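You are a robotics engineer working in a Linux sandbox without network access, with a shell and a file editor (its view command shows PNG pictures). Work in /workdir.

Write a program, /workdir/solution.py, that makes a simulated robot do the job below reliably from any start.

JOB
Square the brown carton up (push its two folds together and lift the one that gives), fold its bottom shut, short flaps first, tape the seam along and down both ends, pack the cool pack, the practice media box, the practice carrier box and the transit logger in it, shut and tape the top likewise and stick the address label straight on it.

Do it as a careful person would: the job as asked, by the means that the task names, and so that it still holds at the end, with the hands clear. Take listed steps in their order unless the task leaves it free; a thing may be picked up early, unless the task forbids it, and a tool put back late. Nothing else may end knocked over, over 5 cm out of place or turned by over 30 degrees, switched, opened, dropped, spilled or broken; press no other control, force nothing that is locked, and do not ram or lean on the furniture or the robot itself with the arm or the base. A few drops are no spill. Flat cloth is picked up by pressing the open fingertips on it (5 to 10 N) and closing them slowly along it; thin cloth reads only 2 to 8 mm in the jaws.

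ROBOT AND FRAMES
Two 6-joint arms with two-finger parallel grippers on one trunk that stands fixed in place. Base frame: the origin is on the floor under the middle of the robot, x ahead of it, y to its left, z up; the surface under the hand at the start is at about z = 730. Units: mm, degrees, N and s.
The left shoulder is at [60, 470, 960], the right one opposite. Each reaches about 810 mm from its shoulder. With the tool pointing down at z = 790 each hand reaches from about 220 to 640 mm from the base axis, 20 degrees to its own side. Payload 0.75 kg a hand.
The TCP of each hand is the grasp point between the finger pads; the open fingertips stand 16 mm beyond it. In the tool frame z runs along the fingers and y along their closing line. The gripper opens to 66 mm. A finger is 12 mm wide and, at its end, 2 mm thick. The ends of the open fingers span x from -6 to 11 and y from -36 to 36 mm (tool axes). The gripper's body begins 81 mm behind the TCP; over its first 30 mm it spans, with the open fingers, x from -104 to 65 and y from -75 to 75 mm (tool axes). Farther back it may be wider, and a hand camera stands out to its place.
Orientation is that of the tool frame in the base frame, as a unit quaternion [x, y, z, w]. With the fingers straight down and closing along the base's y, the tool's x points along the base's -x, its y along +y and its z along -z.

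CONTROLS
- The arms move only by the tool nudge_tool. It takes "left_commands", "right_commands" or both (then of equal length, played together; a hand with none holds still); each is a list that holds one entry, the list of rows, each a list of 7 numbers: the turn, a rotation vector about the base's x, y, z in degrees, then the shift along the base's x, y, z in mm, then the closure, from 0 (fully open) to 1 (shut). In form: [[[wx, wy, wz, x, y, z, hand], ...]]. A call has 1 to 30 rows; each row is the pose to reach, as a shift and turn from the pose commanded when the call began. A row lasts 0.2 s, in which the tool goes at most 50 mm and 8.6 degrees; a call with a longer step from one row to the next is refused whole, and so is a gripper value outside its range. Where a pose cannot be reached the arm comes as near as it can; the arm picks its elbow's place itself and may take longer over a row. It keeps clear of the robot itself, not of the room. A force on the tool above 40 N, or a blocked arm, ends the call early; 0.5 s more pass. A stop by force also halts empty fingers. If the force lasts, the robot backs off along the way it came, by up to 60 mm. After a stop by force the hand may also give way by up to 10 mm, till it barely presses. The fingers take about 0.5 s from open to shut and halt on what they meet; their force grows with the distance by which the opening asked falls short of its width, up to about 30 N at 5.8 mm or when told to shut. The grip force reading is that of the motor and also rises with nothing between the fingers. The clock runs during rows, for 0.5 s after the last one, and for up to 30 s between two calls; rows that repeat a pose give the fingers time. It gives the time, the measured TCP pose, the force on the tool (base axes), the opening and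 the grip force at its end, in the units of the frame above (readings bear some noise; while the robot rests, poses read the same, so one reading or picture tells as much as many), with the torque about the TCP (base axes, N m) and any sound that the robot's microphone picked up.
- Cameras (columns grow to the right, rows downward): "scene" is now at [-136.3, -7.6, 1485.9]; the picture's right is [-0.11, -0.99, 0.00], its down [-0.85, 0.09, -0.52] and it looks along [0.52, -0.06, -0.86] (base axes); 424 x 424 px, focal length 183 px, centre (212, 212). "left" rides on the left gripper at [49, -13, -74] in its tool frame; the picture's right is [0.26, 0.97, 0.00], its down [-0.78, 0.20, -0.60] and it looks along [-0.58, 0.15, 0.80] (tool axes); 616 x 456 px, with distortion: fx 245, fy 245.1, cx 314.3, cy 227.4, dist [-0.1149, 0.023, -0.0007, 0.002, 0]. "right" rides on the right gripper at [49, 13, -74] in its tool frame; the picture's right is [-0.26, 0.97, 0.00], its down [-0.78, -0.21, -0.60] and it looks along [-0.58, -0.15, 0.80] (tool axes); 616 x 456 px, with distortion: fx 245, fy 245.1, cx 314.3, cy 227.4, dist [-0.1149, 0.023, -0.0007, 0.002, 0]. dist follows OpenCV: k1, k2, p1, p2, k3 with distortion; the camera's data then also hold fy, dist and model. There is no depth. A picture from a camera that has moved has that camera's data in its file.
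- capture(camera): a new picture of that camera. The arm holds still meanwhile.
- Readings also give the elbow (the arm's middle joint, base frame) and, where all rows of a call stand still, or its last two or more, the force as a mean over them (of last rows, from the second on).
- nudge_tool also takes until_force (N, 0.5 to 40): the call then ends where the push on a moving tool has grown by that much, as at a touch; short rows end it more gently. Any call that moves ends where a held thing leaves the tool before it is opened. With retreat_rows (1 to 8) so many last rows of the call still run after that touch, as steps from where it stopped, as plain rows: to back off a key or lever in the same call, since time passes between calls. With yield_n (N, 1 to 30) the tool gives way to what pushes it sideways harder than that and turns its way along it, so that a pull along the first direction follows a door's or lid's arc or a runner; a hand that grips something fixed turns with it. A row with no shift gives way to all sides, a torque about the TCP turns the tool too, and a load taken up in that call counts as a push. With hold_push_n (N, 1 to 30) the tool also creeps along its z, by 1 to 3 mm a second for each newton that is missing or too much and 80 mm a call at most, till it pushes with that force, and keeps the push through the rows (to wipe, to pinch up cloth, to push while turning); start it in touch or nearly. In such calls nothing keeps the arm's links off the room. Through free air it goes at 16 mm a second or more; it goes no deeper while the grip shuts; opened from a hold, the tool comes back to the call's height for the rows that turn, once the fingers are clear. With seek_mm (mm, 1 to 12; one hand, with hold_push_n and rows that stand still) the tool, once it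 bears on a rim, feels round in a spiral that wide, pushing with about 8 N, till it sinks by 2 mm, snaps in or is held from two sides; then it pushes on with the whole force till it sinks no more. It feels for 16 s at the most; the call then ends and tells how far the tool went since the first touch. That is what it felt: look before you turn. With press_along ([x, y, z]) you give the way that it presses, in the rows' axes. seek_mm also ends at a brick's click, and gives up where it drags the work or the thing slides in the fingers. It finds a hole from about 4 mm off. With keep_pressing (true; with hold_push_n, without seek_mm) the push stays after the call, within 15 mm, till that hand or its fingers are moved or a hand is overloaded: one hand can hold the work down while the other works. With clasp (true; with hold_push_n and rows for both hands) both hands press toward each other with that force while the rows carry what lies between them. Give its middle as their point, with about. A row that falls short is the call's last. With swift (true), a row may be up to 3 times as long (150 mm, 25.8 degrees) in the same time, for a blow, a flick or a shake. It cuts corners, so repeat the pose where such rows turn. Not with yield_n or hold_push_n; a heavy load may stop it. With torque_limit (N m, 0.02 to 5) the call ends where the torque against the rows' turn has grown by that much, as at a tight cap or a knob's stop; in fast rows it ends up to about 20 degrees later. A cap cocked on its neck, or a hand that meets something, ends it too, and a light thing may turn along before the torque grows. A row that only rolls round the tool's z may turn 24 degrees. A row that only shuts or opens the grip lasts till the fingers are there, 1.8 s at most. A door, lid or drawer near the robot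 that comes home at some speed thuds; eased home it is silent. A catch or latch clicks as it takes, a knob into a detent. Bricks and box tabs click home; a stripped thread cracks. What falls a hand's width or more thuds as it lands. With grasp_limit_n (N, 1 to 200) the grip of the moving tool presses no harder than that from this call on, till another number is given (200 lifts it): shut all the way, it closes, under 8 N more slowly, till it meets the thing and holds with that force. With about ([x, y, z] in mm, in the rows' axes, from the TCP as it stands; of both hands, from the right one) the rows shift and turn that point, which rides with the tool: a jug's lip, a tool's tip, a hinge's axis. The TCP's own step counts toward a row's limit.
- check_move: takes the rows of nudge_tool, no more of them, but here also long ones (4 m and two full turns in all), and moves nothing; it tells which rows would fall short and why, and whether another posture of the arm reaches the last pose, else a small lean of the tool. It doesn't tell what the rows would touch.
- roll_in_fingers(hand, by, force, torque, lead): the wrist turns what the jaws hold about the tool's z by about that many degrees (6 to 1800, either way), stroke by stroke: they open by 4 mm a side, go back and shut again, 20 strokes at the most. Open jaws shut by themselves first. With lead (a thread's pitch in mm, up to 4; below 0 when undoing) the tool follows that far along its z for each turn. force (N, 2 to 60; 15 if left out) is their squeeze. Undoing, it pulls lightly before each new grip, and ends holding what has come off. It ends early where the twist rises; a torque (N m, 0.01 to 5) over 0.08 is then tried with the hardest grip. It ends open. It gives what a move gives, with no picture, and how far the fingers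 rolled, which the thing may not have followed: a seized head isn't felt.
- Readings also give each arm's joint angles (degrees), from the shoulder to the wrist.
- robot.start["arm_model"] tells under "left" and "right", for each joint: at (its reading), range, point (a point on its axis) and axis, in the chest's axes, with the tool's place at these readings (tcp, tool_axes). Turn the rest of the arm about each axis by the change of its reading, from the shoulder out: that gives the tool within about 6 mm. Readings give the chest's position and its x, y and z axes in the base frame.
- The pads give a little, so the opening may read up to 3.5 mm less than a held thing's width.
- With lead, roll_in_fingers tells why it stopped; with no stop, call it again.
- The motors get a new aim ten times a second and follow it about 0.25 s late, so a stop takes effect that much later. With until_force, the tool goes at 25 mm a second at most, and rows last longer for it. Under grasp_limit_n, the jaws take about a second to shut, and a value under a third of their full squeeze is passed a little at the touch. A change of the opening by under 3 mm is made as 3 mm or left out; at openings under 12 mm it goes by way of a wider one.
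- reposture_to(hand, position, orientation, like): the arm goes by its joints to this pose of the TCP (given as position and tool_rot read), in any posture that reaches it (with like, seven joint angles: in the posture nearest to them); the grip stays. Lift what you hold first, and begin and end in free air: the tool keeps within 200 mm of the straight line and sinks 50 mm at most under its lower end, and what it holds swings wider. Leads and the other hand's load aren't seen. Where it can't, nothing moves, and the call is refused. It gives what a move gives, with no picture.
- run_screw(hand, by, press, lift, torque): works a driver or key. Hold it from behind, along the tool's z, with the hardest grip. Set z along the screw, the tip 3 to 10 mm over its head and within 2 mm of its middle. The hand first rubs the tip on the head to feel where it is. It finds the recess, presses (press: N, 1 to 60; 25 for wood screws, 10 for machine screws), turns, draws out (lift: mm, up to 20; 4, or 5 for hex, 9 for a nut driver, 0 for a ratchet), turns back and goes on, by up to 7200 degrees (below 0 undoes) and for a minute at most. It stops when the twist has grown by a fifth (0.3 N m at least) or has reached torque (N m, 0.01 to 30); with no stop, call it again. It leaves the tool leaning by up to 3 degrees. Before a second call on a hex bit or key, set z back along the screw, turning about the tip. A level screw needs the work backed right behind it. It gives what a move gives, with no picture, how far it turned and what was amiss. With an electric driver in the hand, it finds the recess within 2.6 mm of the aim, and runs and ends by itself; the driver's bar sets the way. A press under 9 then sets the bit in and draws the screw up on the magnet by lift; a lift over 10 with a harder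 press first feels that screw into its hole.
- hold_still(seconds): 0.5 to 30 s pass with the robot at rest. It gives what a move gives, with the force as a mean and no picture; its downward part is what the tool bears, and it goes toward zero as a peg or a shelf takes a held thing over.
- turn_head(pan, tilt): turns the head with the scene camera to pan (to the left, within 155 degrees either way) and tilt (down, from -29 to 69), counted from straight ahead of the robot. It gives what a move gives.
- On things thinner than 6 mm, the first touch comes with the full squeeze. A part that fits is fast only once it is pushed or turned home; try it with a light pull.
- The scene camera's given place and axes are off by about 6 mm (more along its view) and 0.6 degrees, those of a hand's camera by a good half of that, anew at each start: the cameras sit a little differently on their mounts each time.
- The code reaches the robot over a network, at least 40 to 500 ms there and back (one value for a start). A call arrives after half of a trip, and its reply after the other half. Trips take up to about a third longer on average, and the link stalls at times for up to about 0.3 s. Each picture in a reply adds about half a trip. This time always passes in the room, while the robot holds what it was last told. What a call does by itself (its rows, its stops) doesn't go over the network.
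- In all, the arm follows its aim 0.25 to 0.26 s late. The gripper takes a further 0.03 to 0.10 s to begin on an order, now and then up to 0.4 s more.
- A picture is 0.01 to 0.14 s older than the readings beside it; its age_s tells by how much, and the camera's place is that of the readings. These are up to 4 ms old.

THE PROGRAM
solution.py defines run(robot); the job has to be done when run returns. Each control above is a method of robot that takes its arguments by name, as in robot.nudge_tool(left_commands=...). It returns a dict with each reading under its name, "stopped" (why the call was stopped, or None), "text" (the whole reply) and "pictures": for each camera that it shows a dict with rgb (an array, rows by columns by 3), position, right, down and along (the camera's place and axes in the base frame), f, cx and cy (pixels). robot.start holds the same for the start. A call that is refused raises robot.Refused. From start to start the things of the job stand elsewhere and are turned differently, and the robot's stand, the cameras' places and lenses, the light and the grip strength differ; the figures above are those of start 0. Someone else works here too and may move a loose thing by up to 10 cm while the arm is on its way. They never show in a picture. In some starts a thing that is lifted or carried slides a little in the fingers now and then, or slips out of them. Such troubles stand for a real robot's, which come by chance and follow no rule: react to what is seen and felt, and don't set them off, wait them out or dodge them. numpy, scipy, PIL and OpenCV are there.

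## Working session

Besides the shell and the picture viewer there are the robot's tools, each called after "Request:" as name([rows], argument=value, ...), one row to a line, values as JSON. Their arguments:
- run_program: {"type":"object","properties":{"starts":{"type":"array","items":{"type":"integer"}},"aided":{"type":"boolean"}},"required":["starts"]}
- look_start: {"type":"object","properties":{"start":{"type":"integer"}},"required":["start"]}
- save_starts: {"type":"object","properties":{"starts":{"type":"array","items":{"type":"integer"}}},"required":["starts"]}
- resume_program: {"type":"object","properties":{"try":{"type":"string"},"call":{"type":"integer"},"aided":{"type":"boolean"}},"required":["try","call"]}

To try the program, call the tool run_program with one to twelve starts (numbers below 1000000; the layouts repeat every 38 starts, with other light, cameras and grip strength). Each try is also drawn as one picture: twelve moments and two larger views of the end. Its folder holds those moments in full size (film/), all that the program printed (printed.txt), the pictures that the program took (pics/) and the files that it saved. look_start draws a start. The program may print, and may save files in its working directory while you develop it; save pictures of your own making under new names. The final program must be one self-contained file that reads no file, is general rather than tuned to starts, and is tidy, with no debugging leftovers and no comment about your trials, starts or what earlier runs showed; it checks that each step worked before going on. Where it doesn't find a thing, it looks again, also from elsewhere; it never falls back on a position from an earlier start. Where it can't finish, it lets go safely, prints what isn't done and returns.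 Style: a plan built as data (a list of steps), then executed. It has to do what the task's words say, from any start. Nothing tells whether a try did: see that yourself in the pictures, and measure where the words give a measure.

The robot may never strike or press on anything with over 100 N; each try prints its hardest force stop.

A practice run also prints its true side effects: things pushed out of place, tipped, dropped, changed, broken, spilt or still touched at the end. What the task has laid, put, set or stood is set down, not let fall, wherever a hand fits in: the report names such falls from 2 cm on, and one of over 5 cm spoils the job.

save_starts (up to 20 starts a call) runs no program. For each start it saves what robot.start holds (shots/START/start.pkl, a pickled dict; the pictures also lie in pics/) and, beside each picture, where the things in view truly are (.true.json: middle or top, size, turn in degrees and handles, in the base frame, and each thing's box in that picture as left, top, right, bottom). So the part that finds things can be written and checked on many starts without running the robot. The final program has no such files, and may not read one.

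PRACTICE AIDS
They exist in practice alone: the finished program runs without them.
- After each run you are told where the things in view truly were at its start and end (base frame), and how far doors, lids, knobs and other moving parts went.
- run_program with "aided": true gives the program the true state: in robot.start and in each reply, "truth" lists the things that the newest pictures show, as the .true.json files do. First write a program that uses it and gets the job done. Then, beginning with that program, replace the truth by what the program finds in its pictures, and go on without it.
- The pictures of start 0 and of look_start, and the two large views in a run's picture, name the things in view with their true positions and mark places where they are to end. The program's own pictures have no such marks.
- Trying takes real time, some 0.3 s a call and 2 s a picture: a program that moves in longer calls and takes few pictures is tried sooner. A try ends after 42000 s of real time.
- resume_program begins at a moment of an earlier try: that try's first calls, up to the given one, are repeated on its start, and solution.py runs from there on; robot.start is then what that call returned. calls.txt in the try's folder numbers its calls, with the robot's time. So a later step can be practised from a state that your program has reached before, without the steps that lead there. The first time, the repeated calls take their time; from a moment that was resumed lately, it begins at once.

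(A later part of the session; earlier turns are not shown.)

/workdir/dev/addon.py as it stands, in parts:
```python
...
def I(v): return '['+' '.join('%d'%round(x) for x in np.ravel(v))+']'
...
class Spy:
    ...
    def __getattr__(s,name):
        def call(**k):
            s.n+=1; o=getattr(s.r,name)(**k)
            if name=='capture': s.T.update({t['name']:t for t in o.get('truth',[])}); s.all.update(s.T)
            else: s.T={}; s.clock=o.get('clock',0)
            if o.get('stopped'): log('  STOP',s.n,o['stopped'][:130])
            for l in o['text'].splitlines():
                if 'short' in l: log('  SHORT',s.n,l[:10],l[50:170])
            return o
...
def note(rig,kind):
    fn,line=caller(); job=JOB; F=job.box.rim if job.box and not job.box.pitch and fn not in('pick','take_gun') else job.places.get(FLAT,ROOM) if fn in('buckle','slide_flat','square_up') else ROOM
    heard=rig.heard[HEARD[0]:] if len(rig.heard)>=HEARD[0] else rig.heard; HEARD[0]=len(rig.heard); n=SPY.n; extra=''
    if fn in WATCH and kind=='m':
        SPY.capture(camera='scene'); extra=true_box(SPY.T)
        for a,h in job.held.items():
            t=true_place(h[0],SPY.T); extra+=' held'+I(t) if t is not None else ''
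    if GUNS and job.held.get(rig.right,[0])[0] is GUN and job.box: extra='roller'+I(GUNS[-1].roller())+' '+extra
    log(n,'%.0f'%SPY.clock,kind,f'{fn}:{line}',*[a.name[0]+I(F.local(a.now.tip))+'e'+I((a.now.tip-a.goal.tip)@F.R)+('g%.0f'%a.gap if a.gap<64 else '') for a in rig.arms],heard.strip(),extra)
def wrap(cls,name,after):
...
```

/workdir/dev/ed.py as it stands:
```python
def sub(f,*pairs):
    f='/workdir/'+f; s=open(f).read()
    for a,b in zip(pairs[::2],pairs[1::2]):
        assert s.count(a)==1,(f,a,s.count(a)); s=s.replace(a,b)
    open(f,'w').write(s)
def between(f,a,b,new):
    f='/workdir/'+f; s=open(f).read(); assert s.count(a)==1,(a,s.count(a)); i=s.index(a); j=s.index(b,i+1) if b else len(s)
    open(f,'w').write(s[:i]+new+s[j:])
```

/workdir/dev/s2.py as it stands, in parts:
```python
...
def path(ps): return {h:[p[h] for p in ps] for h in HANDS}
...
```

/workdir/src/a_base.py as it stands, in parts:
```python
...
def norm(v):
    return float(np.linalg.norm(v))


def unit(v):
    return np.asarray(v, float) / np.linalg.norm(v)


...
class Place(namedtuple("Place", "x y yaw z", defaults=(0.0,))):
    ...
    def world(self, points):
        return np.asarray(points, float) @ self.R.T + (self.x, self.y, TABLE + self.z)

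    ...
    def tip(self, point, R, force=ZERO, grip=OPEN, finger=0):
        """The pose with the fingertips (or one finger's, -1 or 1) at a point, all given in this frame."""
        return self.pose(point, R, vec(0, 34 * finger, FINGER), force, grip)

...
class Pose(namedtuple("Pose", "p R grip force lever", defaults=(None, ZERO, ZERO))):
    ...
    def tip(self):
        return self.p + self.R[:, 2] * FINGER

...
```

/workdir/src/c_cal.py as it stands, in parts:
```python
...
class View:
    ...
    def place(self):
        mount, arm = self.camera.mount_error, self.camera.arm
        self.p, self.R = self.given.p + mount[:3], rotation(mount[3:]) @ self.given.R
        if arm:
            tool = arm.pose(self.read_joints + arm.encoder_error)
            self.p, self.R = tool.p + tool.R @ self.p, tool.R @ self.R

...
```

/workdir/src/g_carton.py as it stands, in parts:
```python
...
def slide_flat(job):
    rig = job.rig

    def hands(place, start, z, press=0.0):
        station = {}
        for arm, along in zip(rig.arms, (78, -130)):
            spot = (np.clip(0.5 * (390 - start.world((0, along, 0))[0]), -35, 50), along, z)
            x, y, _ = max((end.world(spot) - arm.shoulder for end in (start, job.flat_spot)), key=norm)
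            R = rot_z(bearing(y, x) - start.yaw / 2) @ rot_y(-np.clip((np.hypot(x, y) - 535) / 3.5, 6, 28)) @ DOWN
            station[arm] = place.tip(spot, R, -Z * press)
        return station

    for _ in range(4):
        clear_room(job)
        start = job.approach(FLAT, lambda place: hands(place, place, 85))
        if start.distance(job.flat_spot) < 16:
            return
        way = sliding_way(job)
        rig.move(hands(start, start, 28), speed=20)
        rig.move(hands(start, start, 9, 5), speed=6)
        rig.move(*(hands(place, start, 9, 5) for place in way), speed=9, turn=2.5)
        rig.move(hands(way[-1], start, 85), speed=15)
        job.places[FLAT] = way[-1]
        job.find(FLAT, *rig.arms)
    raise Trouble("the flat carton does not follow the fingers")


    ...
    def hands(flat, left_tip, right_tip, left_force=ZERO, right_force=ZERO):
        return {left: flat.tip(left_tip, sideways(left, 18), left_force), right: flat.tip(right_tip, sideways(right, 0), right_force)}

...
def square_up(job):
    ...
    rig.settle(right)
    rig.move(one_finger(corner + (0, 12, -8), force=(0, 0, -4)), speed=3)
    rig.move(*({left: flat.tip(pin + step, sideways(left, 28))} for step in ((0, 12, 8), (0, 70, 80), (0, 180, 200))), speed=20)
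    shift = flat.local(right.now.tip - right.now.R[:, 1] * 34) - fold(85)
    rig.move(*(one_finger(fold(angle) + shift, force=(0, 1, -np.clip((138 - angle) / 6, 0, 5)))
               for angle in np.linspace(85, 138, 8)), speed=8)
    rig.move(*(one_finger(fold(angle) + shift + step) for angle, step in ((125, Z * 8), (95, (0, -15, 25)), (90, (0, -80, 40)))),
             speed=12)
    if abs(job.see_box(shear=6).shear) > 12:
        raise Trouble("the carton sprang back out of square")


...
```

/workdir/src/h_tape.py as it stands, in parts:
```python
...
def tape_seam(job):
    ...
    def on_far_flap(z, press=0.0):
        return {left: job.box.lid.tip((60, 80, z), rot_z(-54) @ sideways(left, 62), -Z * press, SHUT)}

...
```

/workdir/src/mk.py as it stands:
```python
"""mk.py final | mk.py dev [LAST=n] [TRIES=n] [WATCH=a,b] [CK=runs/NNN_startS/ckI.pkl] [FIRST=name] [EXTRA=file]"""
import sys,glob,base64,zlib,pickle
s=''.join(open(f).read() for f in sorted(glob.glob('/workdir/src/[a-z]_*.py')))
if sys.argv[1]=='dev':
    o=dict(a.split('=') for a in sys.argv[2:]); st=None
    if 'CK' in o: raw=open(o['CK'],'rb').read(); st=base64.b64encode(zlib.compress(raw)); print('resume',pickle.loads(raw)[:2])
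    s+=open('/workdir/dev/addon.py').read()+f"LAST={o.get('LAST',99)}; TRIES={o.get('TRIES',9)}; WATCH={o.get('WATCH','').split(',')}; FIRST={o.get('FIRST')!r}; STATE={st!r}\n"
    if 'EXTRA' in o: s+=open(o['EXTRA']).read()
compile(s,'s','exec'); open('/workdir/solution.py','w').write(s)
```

```bash
cd /workdir && sed -i 's/^TAPING_SPOT = .*/TAPING_SPOT = Place(390, -118, 14)/; s/job.box.lid.tip((60, 80, z), rot_z(-54) @ sideways(left, 62)/job.box.lid.tip((60, 92, z), rot_z(-42) @ sideways(left, 68)/' src/h_tape.py && python3 dev/dry.py "[1,3]" && python3 src/mk.py dev LAST=4 TRIES=2 WATCH=buckle,square_up,stand_up,fold_short_flaps,fold_long_flaps,slide_box
```

```text
1 730; 3 699; 
turn_over:183 r tape 1:2 3:2 n2
turn_over:185 r tape 1:2 3:2 n2
spread_flaps:215 l box 1:7 3:7 n2
spread_flaps:215 r box 1:7 3:7 n2
pick:133 l media 1:1 n1
pick:135 l media 1:1 n1
set_down:160 l box 1:4 3:4 n2
set_down:163 l box 1:4 3:4 n2
slide_box:162 r tape 1:2 3:2 n2
slide_box:163 r tape 1:2 3:2 n2
```

Request:
run_program(starts=[3,6], aided=true)

```text
start 3: the program ran to its end; ended at 169 s after 107 calls; force stops 2, the hardest at 42 N; side effects: none; picture: runs/083_start3/film.png
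truly, at the start (base frame, mm): brown carton middle [420.0, -15.0, 732.0], turned -90.0 degrees; cool pack middle [367.0, 174.0, 742.0], turned 162.0 degrees; brown carton inside top [375.0, -15.0, 808.0], turned -90.0 degrees; practice media box middle [363.0, 392.0, 749.0], turned -106.0 degrees; practice carrier box middle [549.0, 256.0, 743.0], turned -108.0 degrees; transit logger middle [432.0, 276.0, 739.0], turned 107.0 degrees; address label middle [375.0, -535.0, 806.0], turned -90.0 degrees; brown carton back bottom flap middle [331.0, -165.0, 741.0], turned to 0.0 degrees (shut 90.0, open 0.0); brown carton back wall middle [420.0, -165.0, 741.0], turned to 178.0 degrees (shut 90.0, open 0.0); brown carton front bottom flap middle [331.0, -15.0, 732.0], turned to 0.0 degrees (shut 90.0, open 0.0); brown carton left bottom flap middle [335.0, 20.0, 738.0], turned to 0.0 degrees (shut 90.0, open 0.0); brown carton left wall middle [420.0, 20.0, 738.0], turned to 2.0 degrees (shut 90.0, open 0.0); brown carton back top flap middle [509.0, -165.0, 741.0], turned to 0.0 degrees (shut 90.0, open 0.0); brown carton front top flap middle [509.0, -15.0, 732.0], turned to 0.0 degrees (shut 90.0, open 0.0); brown carton left top flap middle [505.0, 20.0, 738.0], turned to 0.0 degrees (shut 90.0, open 0.0); blue tape gun middle [444.0, -391.0, 759.0], turned 10.0 degrees
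truly, at the end (base frame, mm): brown carton middle [398.0, -13.0, 732.0], turned -89.0 degrees; cool pack middle [567.0, 279.0, 742.0], turned -133.0 degrees; brown carton inside top [353.0, -14.0, 808.0], turned -89.0 degrees; practice media box middle [363.0, 392.0, 749.0], turned -106.0 degrees; practice carrier box middle [503.0, 386.0, 743.0], turned 136.0 degrees; transit logger middle [432.0, 276.0, 739.0], turned 107.0 degrees; address label middle [375.0, -535.0, 806.0], turned -90.0 degrees; label feeder middle [401.0, -535.0, 767.0], turned -90.0 degrees; blue tape gun middle [444.0, -391.0, 759.0], turned 10.0 degrees; brown carton right bottom flap middle [316.0, -200.0, 734.0], turned to -0.0 degrees (shut 90.0, open 0.0); brown carton right wall middle [401.0, -199.0, 734.0], turned to 2.0 degrees (shut 90.0, open 0.0); brown carton right top flap middle [486.0, -197.0, 734.0], turned to -0.0 degrees (shut 90.0, open 0.0); brown carton back bottom flap middle [311.0, -165.0, 741.0], turned to 0.0 degrees (shut 90.0, open 0.0); brown carton back wall middle [400.0, -163.0, 741.0], turned to 178.0 degrees (shut 90.0, open 0.0); brown carton back top flap middle [489.0, -162.0, 741.0], turned to 0.0 degrees (shut 90.0, open 0.0); brown carton left wall middle [397.0, 22.0, 738.0], turned to 2.0 degrees (shut 90.0, open 0.0)
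truly, parts that move: brown carton back bottom flap turns from 90 (shut) to 0 (open) degrees: 0 at the start, 0 to 0 on the way, 0 at the end; brown carton back wall turns from 90 (shut) to 0 (open) degrees: 178 at the start, 178 to 178 on the way, 178 at the end; brown carton front bottom flap turns from 90 (shut) to 0 (open) degrees: 0 at the start, 0 to 0 on the way, 0 at the end; brown carton left bottom flap turns from 90 (shut) to 0 (open) degrees: 0 at the start, 0 to 0.4 on the way, 0.4 at the end; brown carton left wall turns from 90 (shut) to 0 (open) degrees: 2 at the start, 2 to 2 on the way, 2 at the end; brown carton back top flap turns from 90 (shut) to 0 (open) degrees: 0 at the start, 0 to 0 on the way, 0 at the end; brown carton front top flap turns from 90 (shut) to 0 (open) degrees: 0 at the start, 0 to 0 on the way, 0 at the end; brown carton left top flap turns from 90 (shut) to 0 (open) degrees: 0 at the start, 0 to 0 on the way, 0 at the end
square the carton up: stopped in row 7 (right hand): the force on the tool passed its limit at 42 N
square the carton up: stopped in row 7 (right hand): the force on the tool passed its limit at 40 N
GAVE UP at 1

start 6: the program crashed; ended at 190 s after 137 calls; force stops 0; side effects: none; picture: runs/083_start6/film.png
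truly, at the start (base frame, mm): brown carton middle [354.0, -45.0, 732.0], turned -70.0 degrees; cool pack middle [340.0, 164.0, 742.0], turned -5.0 degrees; brown carton inside top [312.0, -60.0, 808.0], turned -70.0 degrees; practice media box middle [370.0, 318.0, 749.0], turned -1.0 degrees; practice carrier box middle [467.0, 161.0, 743.0], turned -95.0 degrees; transit logger middle [532.0, 330.0, 739.0], turned 173.0 degrees; address label middle [289.0, -543.0, 806.0], turned -96.0 degrees; brown carton left wall middle [342.0, -12.0, 738.0], turned to 2.0 degrees (shut 90.0, open 0.0); brown carton left top flap middle [422.0, 17.0, 738.0], turned to 0.0 degrees (shut 90.0, open 0.0); brown carton left bottom flap middle [262.0, -41.0, 738.0], turned to 0.0 degrees (shut 90.0, open 0.0); brown carton front bottom flap middle [270.0, -75.0, 732.0], turned to 0.0 degrees (shut 90.0, open 0.0); brown carton front top flap middle [437.0, -15.0, 732.0], turned to 0.0 degrees (shut 90.0, open 0.0); brown carton back bottom flap middle [322.0, -216.0, 741.0], turned to 0.0 degrees (shut 90.0, open 0.0); brown carton back wall middle [405.0, -186.0, 741.0], turned to 178.0 degrees (shut 90.0, open 0.0); brown carton back top flap middle [489.0, -155.0, 741.0], turned to 0.0 degrees (shut 90.0, open 0.0); blue tape gun middle [440.0, -366.0, 759.0], turned 8.0 degrees
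truly, at the end (base frame, mm): brown carton middle [377.0, 59.0, 732.0], turned -94.0 degrees; cool pack middle [454.0, 247.0, 742.0], turned 90.0 degrees; practice media box middle [390.0, 351.0, 749.0], turned 0.0 degrees; practice carrier box middle [573.0, 247.0, 743.0], turned 45.0 degrees; transit logger middle [532.0, 330.0, 739.0], turned 173.0 degrees; address label middle [289.0, -543.0, 806.0], turned -96.0 degrees; label feeder middle [314.0, -546.0, 767.0], turned -96.0 degrees; blue tape gun middle [440.0, -366.0, 759.0], turned 8.0 degrees; brown carton left wall middle [383.0, 151.0, 807.0], turned to 74.8 degrees (shut 90.0, open 0.0); brown carton left bottom flap middle [298.0, 156.0, 807.0], turned to -0.0 degrees (shut 90.0, open 0.0); brown carton left top flap middle [467.0, 145.0, 807.0], turned to -0.0 degrees (shut 90.0, open 0.0); brown carton back wall middle [374.0, 20.0, 880.0], turned to 105.2 degrees (shut 90.0, open 0.0); brown carton back bottom flap middle [286.0, 25.0, 880.0], turned to 0.1 degrees (shut 90.0, open 0.0); brown carton back top flap middle [463.0, 14.0, 880.0], turned to 0.0 degrees (shut 90.0, open 0.0); brown carton front bottom flap middle [288.0, 64.0, 732.0], turned to 0.5 degrees (shut 90.0, open 0.0); brown carton right wall middle [369.0, -73.0, 806.0], turned to 74.8 degrees (shut 90.0, open 0.0)
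truly, parts that move: brown carton left wall turns from 90 (shut) to 0 (open) degrees: 2 at the start, 2 to 134.5 on the way, 74.8 at the end; brown carton left top flap turns from 90 (shut) to 0 (open) degrees: 0 at the start, 0 to 0 on the way, -0 at the end; brown carton left bottom flap turns from 90 (shut) to 0 (open) degrees: 0 at the start, 0 to 0 on the way, -0 at the end; brown carton front bottom flap turns from 90 (shut) to 0 (open) degrees: 0 at the start, 0 to 0.6 on the way, 0.5 at the end; brown carton front top flap turns from 90 (shut) to 0 (open) degrees: 0 at the start, 0 to 0.7 on the way, 0.7 at the end; brown carton back bottom flap turns from 90 (shut) to 0 (open) degrees: 0 at the start, 0 to 0.1 on the way, 0.1 at the end; brown carton back wall turns from 90 (shut) to 0 (open) degrees: 178 at the start, 45.5 to 178 on the way, 105.2 at the end; brown carton back top flap turns from 90 (shut) to 0 (open) degrees: 0 at the start, 0 to 0 on the way, 0 at the end
square the carton up: the carton sprang back out of square
Traceback (most recent call last):
  File "solution.py", line 1617, in run
    if not perform(job,step._replace(action=action,tries=min(step.tries,TRIES))): print('GAVE UP at',i); break
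           ~~~~~~~^^^^^^^^^^^^^^^^^^^^^^^^^^^^^^^^^^^^^^^^^^^^^^^^^^^^^^^^^^^^^^
  File "solution.py", line 1497, in perform
    step.action(job, *step.arguments)
    ~~~~~~~~~~~^^^^^^^^^^^^^^^^^^^^^^
  File "solution.py", line 1615, in action
    try: return step.action(*a)
                ~~~~~~~~~~~^^^^
  File "solution.py", line 1119, in square_up
    slide_flat(job)
    ~~~~~~~~~~^^^^^
  File "solution.py", line 1070, in slide_flat
    clear_room(job)
    ~~~~~~~~~~^^^^^
  File "solution.py", line 1010, in clear_room
    keep_clear = working_room(job) + [Block(place, (-135, -258, -50), (135, 120, 99)) for place in sliding_way(job)[1:]]
                                                                                                   ~~~~~~~~~~~^^^^^
  File "solution.py", line 1046, in sliding_way
    start = job.places[FLAT]
            ~~~~~~~~~~^^^^^^
KeyError: <<run_path>.Thing object at 0x7f17ea890e10>
```

```bash
cd /workdir; cat runs/083_start6/log.txt | cut -c1-190
```

```text
== 0 calibrate and find the things call 0 clock 0 08:38:47
3 3 t survey:883 l[330 47 431]e[-2 -3 0] r[361 -226 585]e[0 0 -1]  
6 9 t survey:883 l[371 250 239]e[0 -2 0] r[390 -301 278]e[1 1 -4]  
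9 12 t survey:883 l[479 173 434]e[-2 -2 -2] r[383 -303 203]e[0 1 -4]  
12 16 t survey:883 l[414 283 325]e[-1 -1 1] r[552 -125 398]e[0 0 -3]  
15 18 t survey:883 l[378 322 461]e[-3 -2 1] r[458 -399 508]e[-1 1 -1]  
18 22 t survey:883 l[431 330 516]e[0 -1 -2] r[316 -256 379]e[0 0 0]  
22 28 t survey:887 l[354 363 250]e[-1 -1 -1] r[354 -475 247]e[0 -1 -3]  
frame -0.0815098553143003 [-2.2  0.2  0. ] flat carton[352 -46 20][0 -1] tape gun[348 -395 8][2 1] dress label[285 -542 -5][-1 1] cool pack[337 165 -5][-1 2] e media box[368 317 -1][0 0] car
== 1 square the carton up call 26 clock 38 08:40:08
27 42 t pick:941 l[365 315 90]e[-3 -2 -1] r[348 -477 245]e[0 0 0]  
  find practice media box [369 317 -1] T[368 318 -1 19 0]
30 44 m pick:943 l[365 316 46]e[-3 -2 -2] r[348 -477 245]e[0 0 0]  
31 45 s pick:944 l[369 319 47]e[0 1 -1] r[348 -477 245]e[0 0 0]  
32 46 m pick:945 l[370 318 16]e[1 1 0] r[348 -477 245]e[0 0 0]  
32 46 s pick:948 l[370 318 16]e[1 1 0] r[348 -477 245]e[0 0 0]  
33 49 m pick:949 l[369 319 14]e[0 2 -2]g53 r[348 -477 245]e[0 0 0]  
34 51 m pick:955 l[371 319 92]e[2 2 1]g53 r[348 -477 245]e[0 0 0]  
35 52 t move_aside:995 l[391 350 81]e[1 0 0]g53 r[348 -477 245]e[0 0 0]  
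36 54 m set_down:968 l[390 351 30]e[0 1 0]g53 r[348 -477 245]e[0 0 0]  
36 54 s set_down:969 l[390 351 30]e[0 1 0]g53 r[348 -477 245]e[0 0 0]  
37 55 m set_down:970 l[389 351 16]e[-1 1 0]g53 r[348 -477 245]e[0 0 0]  
38 56 m set_down:973 l[389 351 15]e[-1 1 -1] r[348 -477 245]e[0 0 0]  
39 58 m set_down:974 l[390 351 91]e[0 1 0] r[348 -477 245]e[0 0 0]  
40 62 t pick:941 l[463 159 85]e[-1 -1 0]g54 r[348 -477 245]e[0 0 0]  
  find practice carrier box [465 162 266] T[465 161 -95 13 0]
43 64 m pick:943 l[465 161 43]e[0 0 1]g54 r[348 -477 245]e[0 0 0]  
43 64 s pick:944 l[465 161 43]e[0 0 1]g54 r[348 -477 245]e[0 0 0]  
44 65 m pick:945 l[465 161 10]e[0 -1 0]g54 r[348 -477 245]e[0 0 0]  
44 65 s pick:948 l[465 161 10]e[0 -1 0]g54 r[348 -477 245]e[0 0 0]  
45 68 m pick:949 l[464 162 9]e[-2 1 -1]g39 r[348 -477 245]e[0 0 0]  
46 69 m pick:955 l[466 161 84]e[0 -1 -1]g39 r[348 -477 245]e[0 0 0]  
47 74 t move_aside:995 l[569 245 77]e[-1 0 2]g39 r[348 -477 245]e[0 0 0]  
48 76 m set_down:968 l[570 244 27]e[0 -1 3]g39 r[348 -477 245]e[0 0 0]  
49 76 s set_down:969 l[570 245 24]e[0 0 0]g39 r[348 -477 245]e[0 0 0]  
50 78 m set_down:970 l[570 245 10]e[0 0 0]g39 r[348 -477 245]e[0 0 0]  
51 79 m set_down:973 l[568 246 7]e[-2 1 -3]g54 r[348 -477 245]e[0 0 0]  
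52 81 m set_down:974 l[568 246 79]e[-2 1 -6]g54 r[348 -477 245]e[0 0 0]  
53 84 t pick:941 l[337 164 80]e[-1 -1 -3] r[348 -477 245]e[0 0 0]  
  find cool pack [337 164 -5] T[338 164 -5 12 0]
56 86 m pick:943 l[335 163 38]e[-2 -1 -2] r[348 -477 245]e[0 0 0]  
59 88 s pick:944 l[338 163 40]e[1 -1 0] r[348 -477 245]e[0 0 0]  
60 89 m pick:945 l[338 164 10]e[1 0 2] r[348 -477 245]e[0 0 0]  
61 90 s pick:948 l[336 164 8]e[-1 0 0] r[348 -477 245]e[0 0 0]  
62 93 m pick:949 l[336 163 8]e[-1 -1 0]g54 r[348 -477 245]e[0 0 0]  
63 94 m pick:955 l[336 163 83]e[-1 -1 0]g54 r[348 -477 245]e[0 0 0]  
64 98 t move_aside:995 l[448 244 73]e[-2 -1 0]g54 r[348 -477 245]e[0 0 0]  
65 99 m set_down:968 l[448 244 22]e[-2 -1 0]g54 r[348 -477 245]e[0 0 0]  
66 100 s set_down:969 l[449 246 22]e[-1 1 0]g54 r[348 -477 245]e[0 0 0]  
67 101 m set_down:970 l[452 246 9]e[2 1 1]g54 r[348 -477 245]e[0 0 0]  
68 103 m set_down:973 l[452 246 8]e[2 1 0] r[348 -477 245]e[0 0 0]  
69 104 m set_down:974 l[451 247 82]e[1 2 -1] r[348 -477 245]e[0 0 0]  
70 109 t slide_flat:1071 l[32 78 86]e[0 0 1] r[-2 -130 83]e[1 0 -2]  
  find flat carton [350 -46 20] T[352 -45 20 2 0]
74 111 m slide_flat:1075 l[32 78 28]e[-1 0 0] r[-1 -129 27]e[1 1 -1]  
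75 112 m slide_flat:1076 l[32 80 9]e[-1 2 0] r[-2 -130 13]e[0 0 4]  
76 115 m slide_flat:1077 l[105 99 9]e[-9 -3 0] r[20 -97 14]e[9 -16 5]  
77 117 m slide_flat:1078 l[114 102 82]e[0 0 -3] r[10 -80 81]e[-1 2 -4]  
  find flat carton [387 6 6] T[390 7 6 2 0]
81 120 t slide_flat:1071 l[5 77 83]e[0 -1 -2] r[-4 -129 83]e[1 1 -2]  
  find flat carton [387 6 6] T[390 7 6 2 0]
85 122 m slide_flat:1075 l[5 77 28]e[-1 -1 0] r[-4 -128 27]e[1 2 -1]  
86 123 m slide_flat:1076 l[2 80 9]e[-3 2 0] r[-6 -130 13]e[-1 0 4]  
87 125 m slide_flat:1077 l[5 76 9]e[-14 -6 0] r[-8 -132 14]e[8 -8 5]  
88 127 m slide_flat:1078 l[18 82 83]e[-1 1 -2] r[-18 -122 82]e[-1 1 -3]  
  find flat carton [384 8 4] T[388 9 4 2 0]
92 129 t slide_flat:1071 l[5 76 82]e[0 -2 -3] r[-1 -130 84]e[0 0 -1]  
  find flat carton [385 8 5] T[388 9 4 2 0]
96 135 t buckle:1094 l[-2 126 83]e[-2 -2 -2] r[2 -280 83]e[2 -1 -2]  
  find flat carton [387 8 3] T[388 9 4 2 0]
100 137 m buckle:1097 l[-2 126 18]e[-2 -2 0] r[0 -279 15]e[0 0 -3]  T[393 -66 4 6] p0 r-0 s-88 
103 139 s buckle:1098 l[1 128 17]e[1 0 -1] r[-1 -279 18]e[-1 0 0]  
104 141 m buckle:1099 l[-2 132 1]e[-2 4 1] r[-1 -279 0]e[-1 0 1]  T[393 -66 4 6] p0 r-0 s-88 
106 143 m buckle:1103 l[-3 132 0]e[-3 0 0] r[2 -259 0]e[2 -3 0]  T[394 -53 2 6] p-0 r-0 s-88 
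108 144 m buckle:1105 l[-3 133 0]e[-3 1 0] r[4 -256 0]e[4 3 0]  T[395 -52 3 7] p-0 r0 s-88 
110 150 m buckle:1107 l[-3 132 0]e[-3 1 0] r[4 -230 83]e[4 16 13]  T[395 -39 3 48] p-0 r0 s-54 
112 151 m square_up:1129 l[-3 133 1]e[-3 1 0] r[4 -227 95]e[4 -3 6]  T[395 -37 3 54] p-1 r-2 s-55 
114 154 m square_up:1130 l[-3 133 1]e[-3 1 0] r[4 -126 148]e[4 -4 7]  T[392 14 3 80] p-1 r1 s-5 
118 157 s square_up:1131 l[-3 133 1]e[-3 1 0] r[1 -119 143]e[1 3 1]  
119 163 m square_up:1135 l[376 141 1]e[-3 1 0] r[353 -71 147]e[-4 0 -6]  T[375 12 -5 79] p-0 r-0 s-2 
122 164 s square_up:1136 l[376 141 1]e[-3 1 0] r[359 -72 153]e[2 0 0]  
123 166 m square_up:1137 l[376 141 1]e[-3 1 0] r[358 -73 145]e[1 -2 0]  T[377 12 -3 79] p-0 r0 s-2 
125 170 m square_up:1138 l[368 322 200]e[-1 3 -1] r[358 -73 145]e[1 -2 0]  T[377 12 -4 79] p-0 r0 s-2 
127 175 m square_up:1140 l[368 322 200]e[-1 3 -1] r[352 53 105]e[1 2 9]  T[374 101 -4 57] p-0 r-0 s44 
129 180 m square_up:1142 l[368 322 200]e[-1 3 -1] r[361 -138 189]e[-1 2 3]  T[373 39 -4 76] p-0 r0 s-15 
  box [372 37 -3 78] s-16 [0 0 0 0] 0.98 T[373 39 -4 76] p0 r0 s-15 
!! the carton sprang back out of square
134 181 m let_go:1486 l[368 325 200]e[0 3 0] r[359 -139 190]e[-2 -1 2]  
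135 183 m let_go:1487 l[366 337 229]e[-1 3 -1] r[360 -148 222]e[-1 -1 2]  
136 184 m let_go:1488 l[365 361 255]e[-2 3 -1] r[360 -174 257]e[-2 -1 2]  
137 190 t let_go:1491 l[355 365 251]e[0 1 0] r[353 -473 250]e[-1 0 0]  
```

```bash
cd /workdir && grep -n "" runs/083_start3/log.txt | sed -n '38,200p' | cut -c1-170; tail -3 runs/083_start3/calls.txt | cut -c1-200
```

```text
38:57 94 m set_down:970 l[570 274 9]e[0 -1 1]g54 r[346 -478 242]e[0 0 0]  
39:58 96 m set_down:973 l[571 274 8]e[1 -1 0] r[346 -478 242]e[0 0 0]  
40:59 98 m set_down:974 l[568 274 80]e[-2 -1 -3] r[346 -478 242]e[0 0 0]  
41:60 101 t slide_flat:1071 l[-16 75 84]e[-2 -3 -1] r[-14 -129 85]e[1 1 0]  
42:  find flat carton [419 -18 -1] T[420 -19 -1 2 0]
43:64 104 m slide_flat:1075 l[-17 75 31]e[-2 -3 3] r[-12 -130 28]e[2 0 0]  
44:65 106 m slide_flat:1076 l[-19 78 9]e[-4 0 0] r[-14 -131 13]e[0 -1 4]  
45:66 108 m slide_flat:1077 l[-40 82 10]e[5 2 1] r[-31 -130 14]e[11 -2 5]  
46:67 110 m slide_flat:1078 l[-48 77 83]e[-2 -3 -2] r[-41 -129 84]e[1 0 -1]  
47:  find flat carton [397 -16 1] T[398 -17 0 2 0]
48:71 113 t slide_flat:1071 l[-4 77 86]e[-1 -1 1] r[-4 -130 85]e[0 0 0]  
49:  find flat carton [398 -16 0] T[398 -17 0 2 0]
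50:75 119 t buckle:1094 l[-2 127 83]e[-2 -1 -2] r[2 -279 84]e[2 0 -1]  
51:  find flat carton [399 -16 0] T[398 -17 0 2 0]
52:79 122 m buckle:1097 l[0 129 17]e[0 1 -1] r[0 -280 16]e[0 -1 -2]  T[398 -92 0 6] p0 r-0 s-88 
53:81 124 s buckle:1098 l[-1 129 17]e[-1 1 -1] r[0 -279 17]e[0 0 -1]  
54:82 125 m buckle:1099 l[-3 131 1]e[-3 3 1] r[0 -280 0]e[0 -1 1]  T[398 -92 0 6] p0 r-0 s-88 
55:  STOP 84 stopped in row 7 (right hand): the force on the tool passed its limit at 42 N (the readings are from after the stop); the commande
56:!! stopped in row 7 (right hand): the force on the tool passed its limit at 42 N
57:85 129 m let_go:1486 l[394 114 1]e[0 0 0] r[402 -291 3]e[2 2 1]  
58:86 131 m let_go:1487 l[396 125 35]e[1 3 2] r[406 -289 41]e[5 4 7]  
59:87 133 m let_go:1488 l[396 151 124]e[1 4 1] r[405 -316 132]e[4 2 8]  
60:88 139 t let_go:1491 l[356 367 254]e[1 2 3] r[357 -474 256]e[2 0 6]  
61:89 142 t slide_flat:1071 l[-3 77 91]e[1 -1 6] r[-1 -126 92]e[4 4 7]  
62:  find flat carton [397 -16 0] T[398 -17 0 2 0]
63:93 148 t buckle:1094 l[1 129 87]e[1 1 2] r[4 -278 89]e[4 1 4]  
64:  find flat carton [398 -17 0] T[398 -17 0 2 0]
65:97 151 m buckle:1097 l[1 128 24]e[1 0 6] r[4 -278 23]e[4 1 5]  T[398 -92 0 6] p0 r-0 s-88 
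66:100 154 s buckle:1098 l[-1 127 18]e[-1 -1 0] r[-1 -278 18]e[-1 1 0]  
67:101 156 m buckle:1099 l[-2 130 1]e[-2 2 1] r[-1 -279 0]e[-1 0 1]  T[398 -92 0 6] p0 r-0 s-88 
68:  STOP 103 stopped in row 7 (right hand): the force on the tool passed its limit at 40 N (the readings are from after the stop); the commande
69:!! stopped in row 7 (right hand): the force on the tool passed its limit at 40 N
70:104 159 m let_go:1486 l[396 113 1]e[0 0 0] r[396 -291 2]e[-1 1 1]  
71:105 161 m let_go:1487 l[394 119 29]e[-2 -2 -4] r[397 -289 34]e[0 3 0]  
72:106 163 m let_go:1488 l[394 145 119]e[-2 -1 -3] r[397 -315 124]e[0 2 0]  
73:107 169 t let_go:1491 l[356 365 253]e[1 0 2] r[355 -472 253]e[0 2 4]  
105 160.9 s nudge_tool
106 163.1 s nudge_tool
107 169.3 s nudge_tool
```

```bash
cd /workdir && tail -14 dev/s1.py; grep -n "def give" -A10 dev/lib.py
```

```text
    b.go(left=push('left',W(yl,730),RL,Q@V(0,-1,-6)),right=push('right',C(38),RR(),Q@V(0,2,0)),v=8)
    b.go(right=[tip(C(a),RR()) for a in (45,55,65,75,84)],v=12); b.settle('right'); ang(b,84,1)
    P=C(84)-Q@X*34; Rv=lambda psi,t=20:Q@Rz(psi-90)@Rx(t)@DOWN
    fin=lambda p,R,F=(0,0,0):push('right',p+R[:,1]*34,R,Q@V(*F))
    b.go(right=[fin(P,Rv(0,22))]+[fin(P+Q@Y*12*(1-cs(a)[0]),Rv(a,22)) for a in (22,45,67,90)],w=5); b.settle('right'); ang(b,'yaw',1)
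    P=P+Q@Y*12
    b.go(right=fin(P-Z*10,Rv(90),(0,0,-6)),v=3); ang(b,'press',1); b.cap('right')
    b.go(left=[tip(tz(b,'left')+Q@V(0,12,8),RL),tip(tz(b,'left')+Q@V(0,70,70),RL),tip(tz(b,'left')+Q@V(0,180,200),RL)],v=20); th=ang(b,'free',1)
    P=tz(b,'right')-b.R['right'][:,1]*34
    A=lambda a:P+Q@V(0,150*(cs(th)[0]-cs(a)[0]),150*(cs(a)[1]-cs(th)[1]))
    top=135
    b.go(right=[fin(A(a),Rv(90),(0,1,-6*np.clip((top-a)/30,0,1))) for a in np.linspace(th,top,8)],v=8); ang(b,top,1)
    b.go(right=[fin(A(top-10)+Z*8,Rv(90)),fin(A(95)+Z*25-Q@Y*15,Rv(90)),fin(A(90)+Z*40-Q@Y*80,Rv(90))],v=12); th=ang(b,'rel',1)
    if abs(th-90)>15: raise SystemExit
157:def give(h,p,R,F,near=None):
158-    q=ik(h,p,R,near); return fk(h,q+np.degrees(jac(h,q)[:3].T@F/KP))
159-def push(h,p,R,F=(0,0,0),g=None): return (*give(h,V(*p)-R[:,2]*16,R,V(*F)),g)
160-def tz(b,h): return b.p[h]+b.R[h][:,2]*16
161-def ang(b,tag='',full=False):
162-    b.cap(); T=b.truth; c=T.get('brown carton',{})
163-    a=[180-T[k]['now'] if 'back' in k else T[k]['now'] for k in ('brown carton back wall','brown carton left wall','brown carton right wall') if k in T]
164-    fl=' '.join(''.join(w[0] for w in n.split()[2:4])+'=%d'%t['now'] for n,t in sorted(T.items(),key=lambda a:a[0].split()[::-1]) if 'flap' in n and abs(t['now'])>1.5)
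165-    print(tag,a and round(a[0],1),fl,*[c.get(k,'') for k in ('centre','yaw','tilt')],*([tz(b,'left'),tz(b,'right'),b.f['left'].round(),b.f['right'].round()] if full else []),(b.o['stopped'] or '')[:40])
166-    return a[0] if a else None
167-def where(b):
```

```bash
cd /workdir && cat > tmp/p.py <<'E'
import sys; sys.path.insert(0,'dev')
from ed import *
sub('src/g_carton.py','''            station[arm] = place.tip(spot, R, -Z * press)
''','''            onward = unit(job.flat_spot.world(spot) - start.world(spot)) @ place.R
            station[arm] = place.tip(spot, R, onward * drag - Z * press)
''','def hands(place, start, z, press=0.0):','def hands(place, start, z, press=0.0, drag=0.0):',
'hands(place, start, 9, 5) for place in way','hands(place, start, 10, 4, 3) for place in way','hands(start, start, 9, 5)','hands(start, start, 10, 4)',
'.shear) > 12:','.shear) > 25:')
sub('dev/addon.py',"+('g%.0f'%a.gap if a.gap<64 else '')","+('g%.0f'%a.gap if a.gap<64 else '')+('F'+I(a.wrench[:3]) if norm(a.wrench[:3])>22 else '')+('b'+I(a.bias*10) if abs(a.bias[1:3]).max()>.6 else '')",
"o['stopped'][:130]","o['stopped'][:400]")
E
python3 tmp/p.py; python3 src/mk.py dev LAST=4 TRIES=1 WATCH=buckle,square_up,stand_up,fold_short_flaps,fold_long_flaps,slide_box
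```

```text
(no output)
```

Request:
run_program(starts=[3,6], aided=true)

```text
start 3: the program ran to its end; ended at 115 s after 78 calls; force stops 1, the hardest at 40 N; side effects: none; picture: runs/084_start3/film.png
truly, at the start (base frame, mm): brown carton middle [420.0, -15.0, 732.0], turned -90.0 degrees; cool pack middle [367.0, 174.0, 742.0], turned 162.0 degrees; brown carton inside top [375.0, -15.0, 808.0], turned -90.0 degrees; practice media box middle [363.0, 392.0, 749.0], turned -106.0 degrees; practice carrier box middle [549.0, 256.0, 743.0], turned -108.0 degrees; transit logger middle [432.0, 276.0, 739.0], turned 107.0 degrees; address label middle [375.0, -535.0, 806.0], turned -90.0 degrees; brown carton back bottom flap middle [331.0, -165.0, 741.0], turned to 0.0 degrees (shut 90.0, open 0.0); brown carton back wall middle [420.0, -165.0, 741.0], turned to 178.0 degrees (shut 90.0, open 0.0); brown carton front bottom flap middle [331.0, -15.0, 732.0], turned to 0.0 degrees (shut 90.0, open 0.0); brown carton left bottom flap middle [335.0, 20.0, 738.0], turned to 0.0 degrees (shut 90.0, open 0.0); brown carton left wall middle [420.0, 20.0, 738.0], turned to 2.0 degrees (shut 90.0, open 0.0); brown carton back top flap middle [509.0, -165.0, 741.0], turned to 0.0 degrees (shut 90.0, open 0.0); brown carton front top flap middle [509.0, -15.0, 732.0], turned to 0.0 degrees (shut 90.0, open 0.0); brown carton left top flap middle [505.0, 20.0, 738.0], turned to 0.0 degrees (shut 90.0, open 0.0); blue tape gun middle [444.0, -391.0, 759.0], turned 10.0 degrees
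truly, at the end (base frame, mm): brown carton middle [391.0, -13.0, 732.0], turned -89.0 degrees; cool pack middle [502.0, 399.0, 742.0], turned 180.0 degrees; brown carton inside top [346.0, -14.0, 808.0], turned -89.0 degrees; practice media box middle [363.0, 392.0, 749.0], turned -106.0 degrees; practice carrier box middle [549.0, 256.0, 743.0], turned -108.0 degrees; transit logger middle [432.0, 276.0, 739.0], turned 107.0 degrees; address label middle [375.0, -535.0, 806.0], turned -90.0 degrees; label feeder middle [401.0, -535.0, 767.0], turned -90.0 degrees; blue tape gun middle [444.0, -391.0, 759.0], turned 10.0 degrees; brown carton right bottom flap middle [310.0, -200.0, 734.0], turned to -0.0 degrees (shut 90.0, open 0.0); brown carton right wall middle [395.0, -198.0, 734.0], turned to 2.0 degrees (shut 90.0, open 0.0); brown carton right top flap middle [480.0, -196.0, 734.0], turned to -0.0 degrees (shut 90.0, open 0.0); brown carton back wall middle [394.0, -163.0, 741.0], turned to 178.0 degrees (shut 90.0, open 0.0); brown carton back bottom flap middle [306.0, -165.0, 741.0], turned to 0.0 degrees (shut 90.0, open 0.0); brown carton back top flap middle [483.0, -161.0, 741.0], turned to 0.0 degrees (shut 90.0, open 0.0); brown carton left wall middle [390.0, 22.0, 738.0], turned to 2.0 degrees (shut 90.0, open 0.0)
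truly, parts that move: brown carton back bottom flap turns from 90 (shut) to 0 (open) degrees: 0 at the start, 0 to 0 on the way, 0 at the end; brown carton back wall turns from 90 (shut) to 0 (open) degrees: 178 at the start, 178 to 178 on the way, 178 at the end; brown carton front bottom flap turns from 90 (shut) to 0 (open) degrees: 0 at the start, 0 to 0 on the way, 0 at the end; brown carton left bottom flap turns from 90 (shut) to 0 (open) degrees: 0 at the start, 0 to 0.3 on the way, 0.3 at the end; brown carton left wall turns from 90 (shut) to 0 (open) degrees: 2 at the start, 2 to 2 on the way, 2 at the end; brown carton back top flap turns from 90 (shut) to 0 (open) degrees: 0 at the start, 0 to 0 on the way, 0 at the end; brown carton front top flap turns from 90 (shut) to 0 (open) degrees: 0 at the start, 0 to 0 on the way, 0 at the end; brown carton left top flap turns from 90 (shut) to 0 (open) degrees: 0 at the start, 0 to 0 on the way, 0 at the end
square the carton up: stopped in row 7 (right hand): the force on the tool passed its limit at 40 N
GAVE UP at 1

start 6: the program ran to its end; ended at 255 s after 188 calls; force stops 0; side effects: none; picture: runs/084_start6/film.png
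truly, at the start (base frame, mm): brown carton middle [354.0, -45.0, 732.0], turned -70.0 degrees; cool pack middle [340.0, 164.0, 742.0], turned -5.0 degrees; brown carton inside top [312.0, -60.0, 808.0], turned -70.0 degrees; practice media box middle [370.0, 318.0, 749.0], turned -1.0 degrees; practice carrier box middle [467.0, 161.0, 743.0], turned -95.0 degrees; transit logger middle [532.0, 330.0, 739.0], turned 173.0 degrees; address label middle [289.0, -543.0, 806.0], turned -96.0 degrees; brown carton left wall middle [342.0, -12.0, 738.0], turned to 2.0 degrees (shut 90.0, open 0.0); brown carton left top flap middle [422.0, 17.0, 738.0], turned to 0.0 degrees (shut 90.0, open 0.0); brown carton left bottom flap middle [262.0, -41.0, 738.0], turned to 0.0 degrees (shut 90.0, open 0.0); brown carton front bottom flap middle [270.0, -75.0, 732.0], turned to 0.0 degrees (shut 90.0, open 0.0); brown carton front top flap middle [437.0, -15.0, 732.0], turned to 0.0 degrees (shut 90.0, open 0.0); brown carton back bottom flap middle [322.0, -216.0, 741.0], turned to 0.0 degrees (shut 90.0, open 0.0); brown carton back wall middle [405.0, -186.0, 741.0], turned to 178.0 degrees (shut 90.0, open 0.0); brown carton back top flap middle [489.0, -155.0, 741.0], turned to 0.0 degrees (shut 90.0, open 0.0); blue tape gun middle [440.0, -366.0, 759.0], turned 8.0 degrees
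truly, at the end (base frame, mm): brown carton middle [317.0, -3.0, 856.0], turned -97.0 degrees; cool pack middle [453.0, 249.0, 742.0], turned -90.0 degrees; brown carton inside top [393.0, -12.0, 901.0], turned -97.0 degrees; practice media box middle [384.0, 334.0, 749.0], turned 1.0 degrees; practice carrier box middle [573.0, 246.0, 743.0], turned 45.0 degrees; transit logger middle [532.0, 330.0, 739.0], turned 173.0 degrees; address label middle [289.0, -543.0, 806.0], turned -96.0 degrees; label feeder middle [314.0, -546.0, 767.0], turned -96.0 degrees; blue tape gun middle [440.0, -366.0, 759.0], turned 8.0 degrees; brown carton left wall middle [407.0, 99.0, 856.0], turned to 90.1 degrees (shut 90.0, open 0.0); brown carton left bottom flap middle [403.0, 61.0, 907.0], turned to 83.7 degrees (shut 90.0, open 0.0); brown carton right wall middle [380.0, -123.0, 856.0], turned to 90.1 degrees (shut 90.0, open 0.0); brown carton front bottom flap middle [326.0, -4.0, 944.0], turned to 13.4 degrees (shut 90.0, open 0.0); brown carton right bottom flap middle [384.0, -85.0, 908.0], turned to 82.8 degrees (shut 90.0, open 0.0); brown carton back bottom flap middle [454.0, -19.0, 942.0], turned to 24.4 degrees (shut 90.0, open 0.0); brown carton right top flap middle [380.0, -123.0, 772.0], turned to 0.0 degrees (shut 90.0, open 0.0)
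truly, parts that move: brown carton left wall turns from 90 (shut) to 0 (open) degrees: 2 at the start, 2 to 135 on the way, 90.1 at the end; brown carton left top flap turns from 90 (shut) to 0 (open) degrees: 0 at the start, 0 to 0 on the way, -0 at the end; brown carton left bottom flap turns from 90 (shut) to 0 (open) degrees: 0 at the start, 0 to 108.2 on the way, 83.7 at the end; brown carton front bottom flap turns from 90 (shut) to 0 (open) degrees: 0 at the start, 0 to 31 on the way, 13.4 at the end; brown carton front top flap turns from 90 (shut) to 0 (open) degrees: 0 at the start, -2.4 to 0.6 on the way, -2.4 at the end; brown carton back bottom flap turns from 90 (shut) to 0 (open) degrees: 0 at the start, 0 to 50 on the way, 24.4 at the end; brown carton back wall turns from 90 (shut) to 0 (open) degrees: 178 at the start, 45 to 178 on the way, 89.9 at the end; brown carton back top flap turns from 90 (shut) to 0 (open) degrees: 0 at the start, -0.8 to 3.8 on the way, 1.3 at the end
fold the bottom shut: the carton does not stand as it should
GAVE UP at 3
```

```bash
cd /workdir; grep -E "slide_flat|buckle|STOP|find flat" runs/084_start3/log.txt | cut -c1-420; echo; grep -A200 "square_up:1140" runs/084_start6/log.txt | cut -c1-190;  grep -A200 "== 2" runs/084_start6/log.txt | cut -c1-190
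```

```text
48 76 t slide_flat:1072 l[-15 78 85]e[0 0 0] r[-15 -130 85]e[0 0 0]  
  find flat carton [419 -18 0] T[422 -18 -1 2 0]
52 79 m slide_flat:1076 l[-14 77 27]e[0 -1 -1] r[-13 -128 27]e[1 2 -1]  
53 81 m slide_flat:1077 l[-16 79 9]e[-1 1 -1] r[-15 -129 13]e[-1 1 3]F[-4 -5 24]  
54 83 m slide_flat:1078 l[-45 80 9]e[-1 0 -1] r[-39 -128 14]e[5 0 4]  
55 85 m slide_flat:1079 l[-43 79 83]e[1 -1 -2] r[-42 -129 84]e[2 -1 -1]  
  find flat carton [390 -16 1] T[393 -15 0 2 0]
59 88 t slide_flat:1072 l[0 76 85]e[-1 -2 0] r[-1 -129 85]e[0 1 0]  
  find flat carton [390 -17 1] T[393 -15 0 2 0]
63 94 t buckle:1095 l[-1 128 83]e[-1 0 -2] r[2 -280 84]e[2 -1 -1]  
  find flat carton [393 -15 0] T[393 -15 0 2 0]
67 97 m buckle:1098 l[-2 127 18]e[-2 -1 0] r[1 -280 18]e[1 -1 0]  T[394 -91 1 6] p0 r-0 s-88 
71 100 s buckle:1099 l[0 129 17]e[0 1 -1] r[-1 -279 18]e[-1 0 0]  
72 102 m buckle:1100 l[-2 130 1]e[-2 2 1]F[-9 10 25] r[-2 -280 0]e[-2 -1 1]F[-7 -5 25]  T[394 -91 1 6] p0 r-0 s-88 
  STOP 74 stopped in row 7 (right hand): the force on the tool passed its limit at 40 N (the readings are from after the stop); the commanded pose is now the measured one

== 2 stand it bottom up call 125 clock 183 08:54:20
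126 186 t stand_up:1172 l[386 212 174]e[-1 0 -1] r[359 -135 176]e[-1 1 1]  
  box [374 39 -2 78] s-13 [0 0 0 0] 0.98 T[375 39 -4 77] p-0 r-0 s-12 
130 188 m stand_up:1174 l[383 176 100]e[0 -2 5] r[364 -101 97]e[0 0 1]  T[375 39 -4 77] p-0 r-0 s-12 
134 191 s stand_up:1175 l[382 175 97]e[-1 -3 2]b[-11 9 6 2 -7 30] r[365 -100 96]e[0 1 1]  
135 193 m stand_up:1176 l[393 164 96]e[11 10 1]F[-7 13 24]b[-11 9 6 2 -7 30] r[363 -71 100]e[-3 5 5]  T[378 47 -5 79] p-0 r0 s-5 
137 194 m stand_up:1177 l[379 158 113]e[-3 5 -12]b[-11 9 6 2 -7 30] r[361 -72 124]e[-5 5 -1]  T[368 42 -2 99] p3 r-2 s-2 
140 202 m stand_up:1178 l[376 105 126]e[0 4 -8]b[-11 9 6 2 -7 30] r[393 -126 135]e[-2 1 1]  T[365 -12 3 132] p92 r1 s1 
142 204 m stand_up:1179 l[380 106 119]e[5 5 -1]b[-11 9 6 2 -7 30] r[397 -126 130]e[2 2 10]  T[370 -11 3 126] p90 r0 s1 bt3
144 207 m stand_up:1180 l[373 197 232]e[2 6 -10]b[-11 9 6 2 -7 30] r[396 -217 243]e[-3 1 0]  T[367 -10 3 126] p90 r0 s0 
  box [367 -7 4 126] s3 [0 0 0 0] 0.99 T[367 -10 3 126] p90 r0 s0 
== 3 fold the bottom shut call 149 clock 209 08:55:28
150 211 t fold_short_flaps:1274 l[1 176 66]e[1 2 -5] r[-1 -174 70]e[-1 0 -2]  
  box [366 -8 4 126] s3 [-2 0 0 0] 0.98 T[367 -10 3 126] p90 r-0 s0 
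154 213 m fold_short_flaps:1277 l[1 138 45]e[1 2 -6] r[-1 -136 49]e[-1 0 -2]  T[367 -10 3 126] p90 r0 s0 
156 214 s fold_short_flaps:1278 l[0 136 51]e[0 0 0] r[0 -136 50]e[0 0 -1]b[1 -7 0 -4 -6 8]  
157 219 m fold_short_flaps:1279 l[3 64 9]e[3 -4 8] r[4 -64 12]e[4 4 11]b[1 -7 0 -4 -6 8]  T[362 -10 4 126] p90 r0 s-1 lb77 rb75
159 220 m fold_short_flaps:1280 l[1 66 -3]e[1 -6 7] r[2 -66 1]e[2 6 11]b[1 -7 0 -4 -6 8]  T[362 -10 4 126] p90 r-0 s-1 lb91 rb87
161 224 m fold_short_flaps:1282 l[2 66 132]e[2 1 -1] r[0 -67 137]e[0 -2 4]b[1 -7 0 -4 -6 8]  T[364 -10 4 126] p90 r-0 s-2 lb45 rb43
163 226 t fold_long_flaps:1301 l[-77 119 115]e[-1 -1 0] r[69 -120 111]e[1 0 1]  
  box [366 -8 3 126] s2 [-1 1 50 50] 0.98 T[364 -10 4 126] p90 r0 s-2 lb45 rb43
167 228 m fold_long_flaps:1302 l[-75 83 55]e[0 -1 0] r[69 -84 51]e[1 0 1]  T[364 -10 4 126] p90 r-0 s-2 lb45 rb43
169 229 m fold_long_flaps:1303 l[-76 82 27]e[-2 -2 1] r[62 -86 25]e[3 0 3]  T[364 -10 4 126] p90 r-0 s-2 lb54 rb46
172 231 s fold_long_flaps:1304 l[-73 85 26]e[1 1 0] r[60 -87 22]e[1 -1 0]  
173 233 m fold_long_flaps:1305 l[-71 87 -11]e[3 3 -3] r[57 -84 -12]e[-2 2 -4]  T[366 -9 4 126] p90 r-0 s-2 lb108 rb110
175 238 m fold_long_flaps:1306 l[-71 87 -11]e[3 3 -3] r[29 -65 21]e[-5 3 1]  T[366 -9 4 126] p90 r0 s-2 bb45 lb108 rb99
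177 240 m fold_long_flaps:1307 l[-63 36 61]e[3 1 1] r[28 -65 21]e[-6 4 1]  T[365 -9 5 126] p90 r-0 s-2 bb45 lb84 rb99
179 242 s fold_long_flaps:1308 l[-66 34 60]e[0 -1 0] r[28 -65 21]e[-6 4 1]  
180 244 m fold_long_flaps:1309 l[0 32 50]e[-2 -3 5] r[31 -67 21]e[-3 2 1]  T[379 -10 -1 126] p90 r-0 s2 bb50 fb31 lb88 rb100 bt3
  box [358 -10 -2 126] s2 [-11 16 50 50] 0.83 T[379 -10 -1 126] p90 r-0 s2 bb50 fb31 lb88 rb100 bt3
!! the carton does not stand as it should
185 246 m let_go:1487 l[-5 30 52]e[-4 -2 2] r[33 -68 24]e[3 -1 4]  
186 248 m let_go:1488 l[3 42 78]e[1 0 -3] r[21 -84 41]e[-4 2 -2]  
187 249 m let_go:1489 l[4 65 79]e[0 -1 -2] r[20 -110 81]e[-4 1 -3]  
188 255 t let_go:1492 l[10 375 72]e[-2 2 -2] r[-39 -464 73]e[1 0 0]  
```

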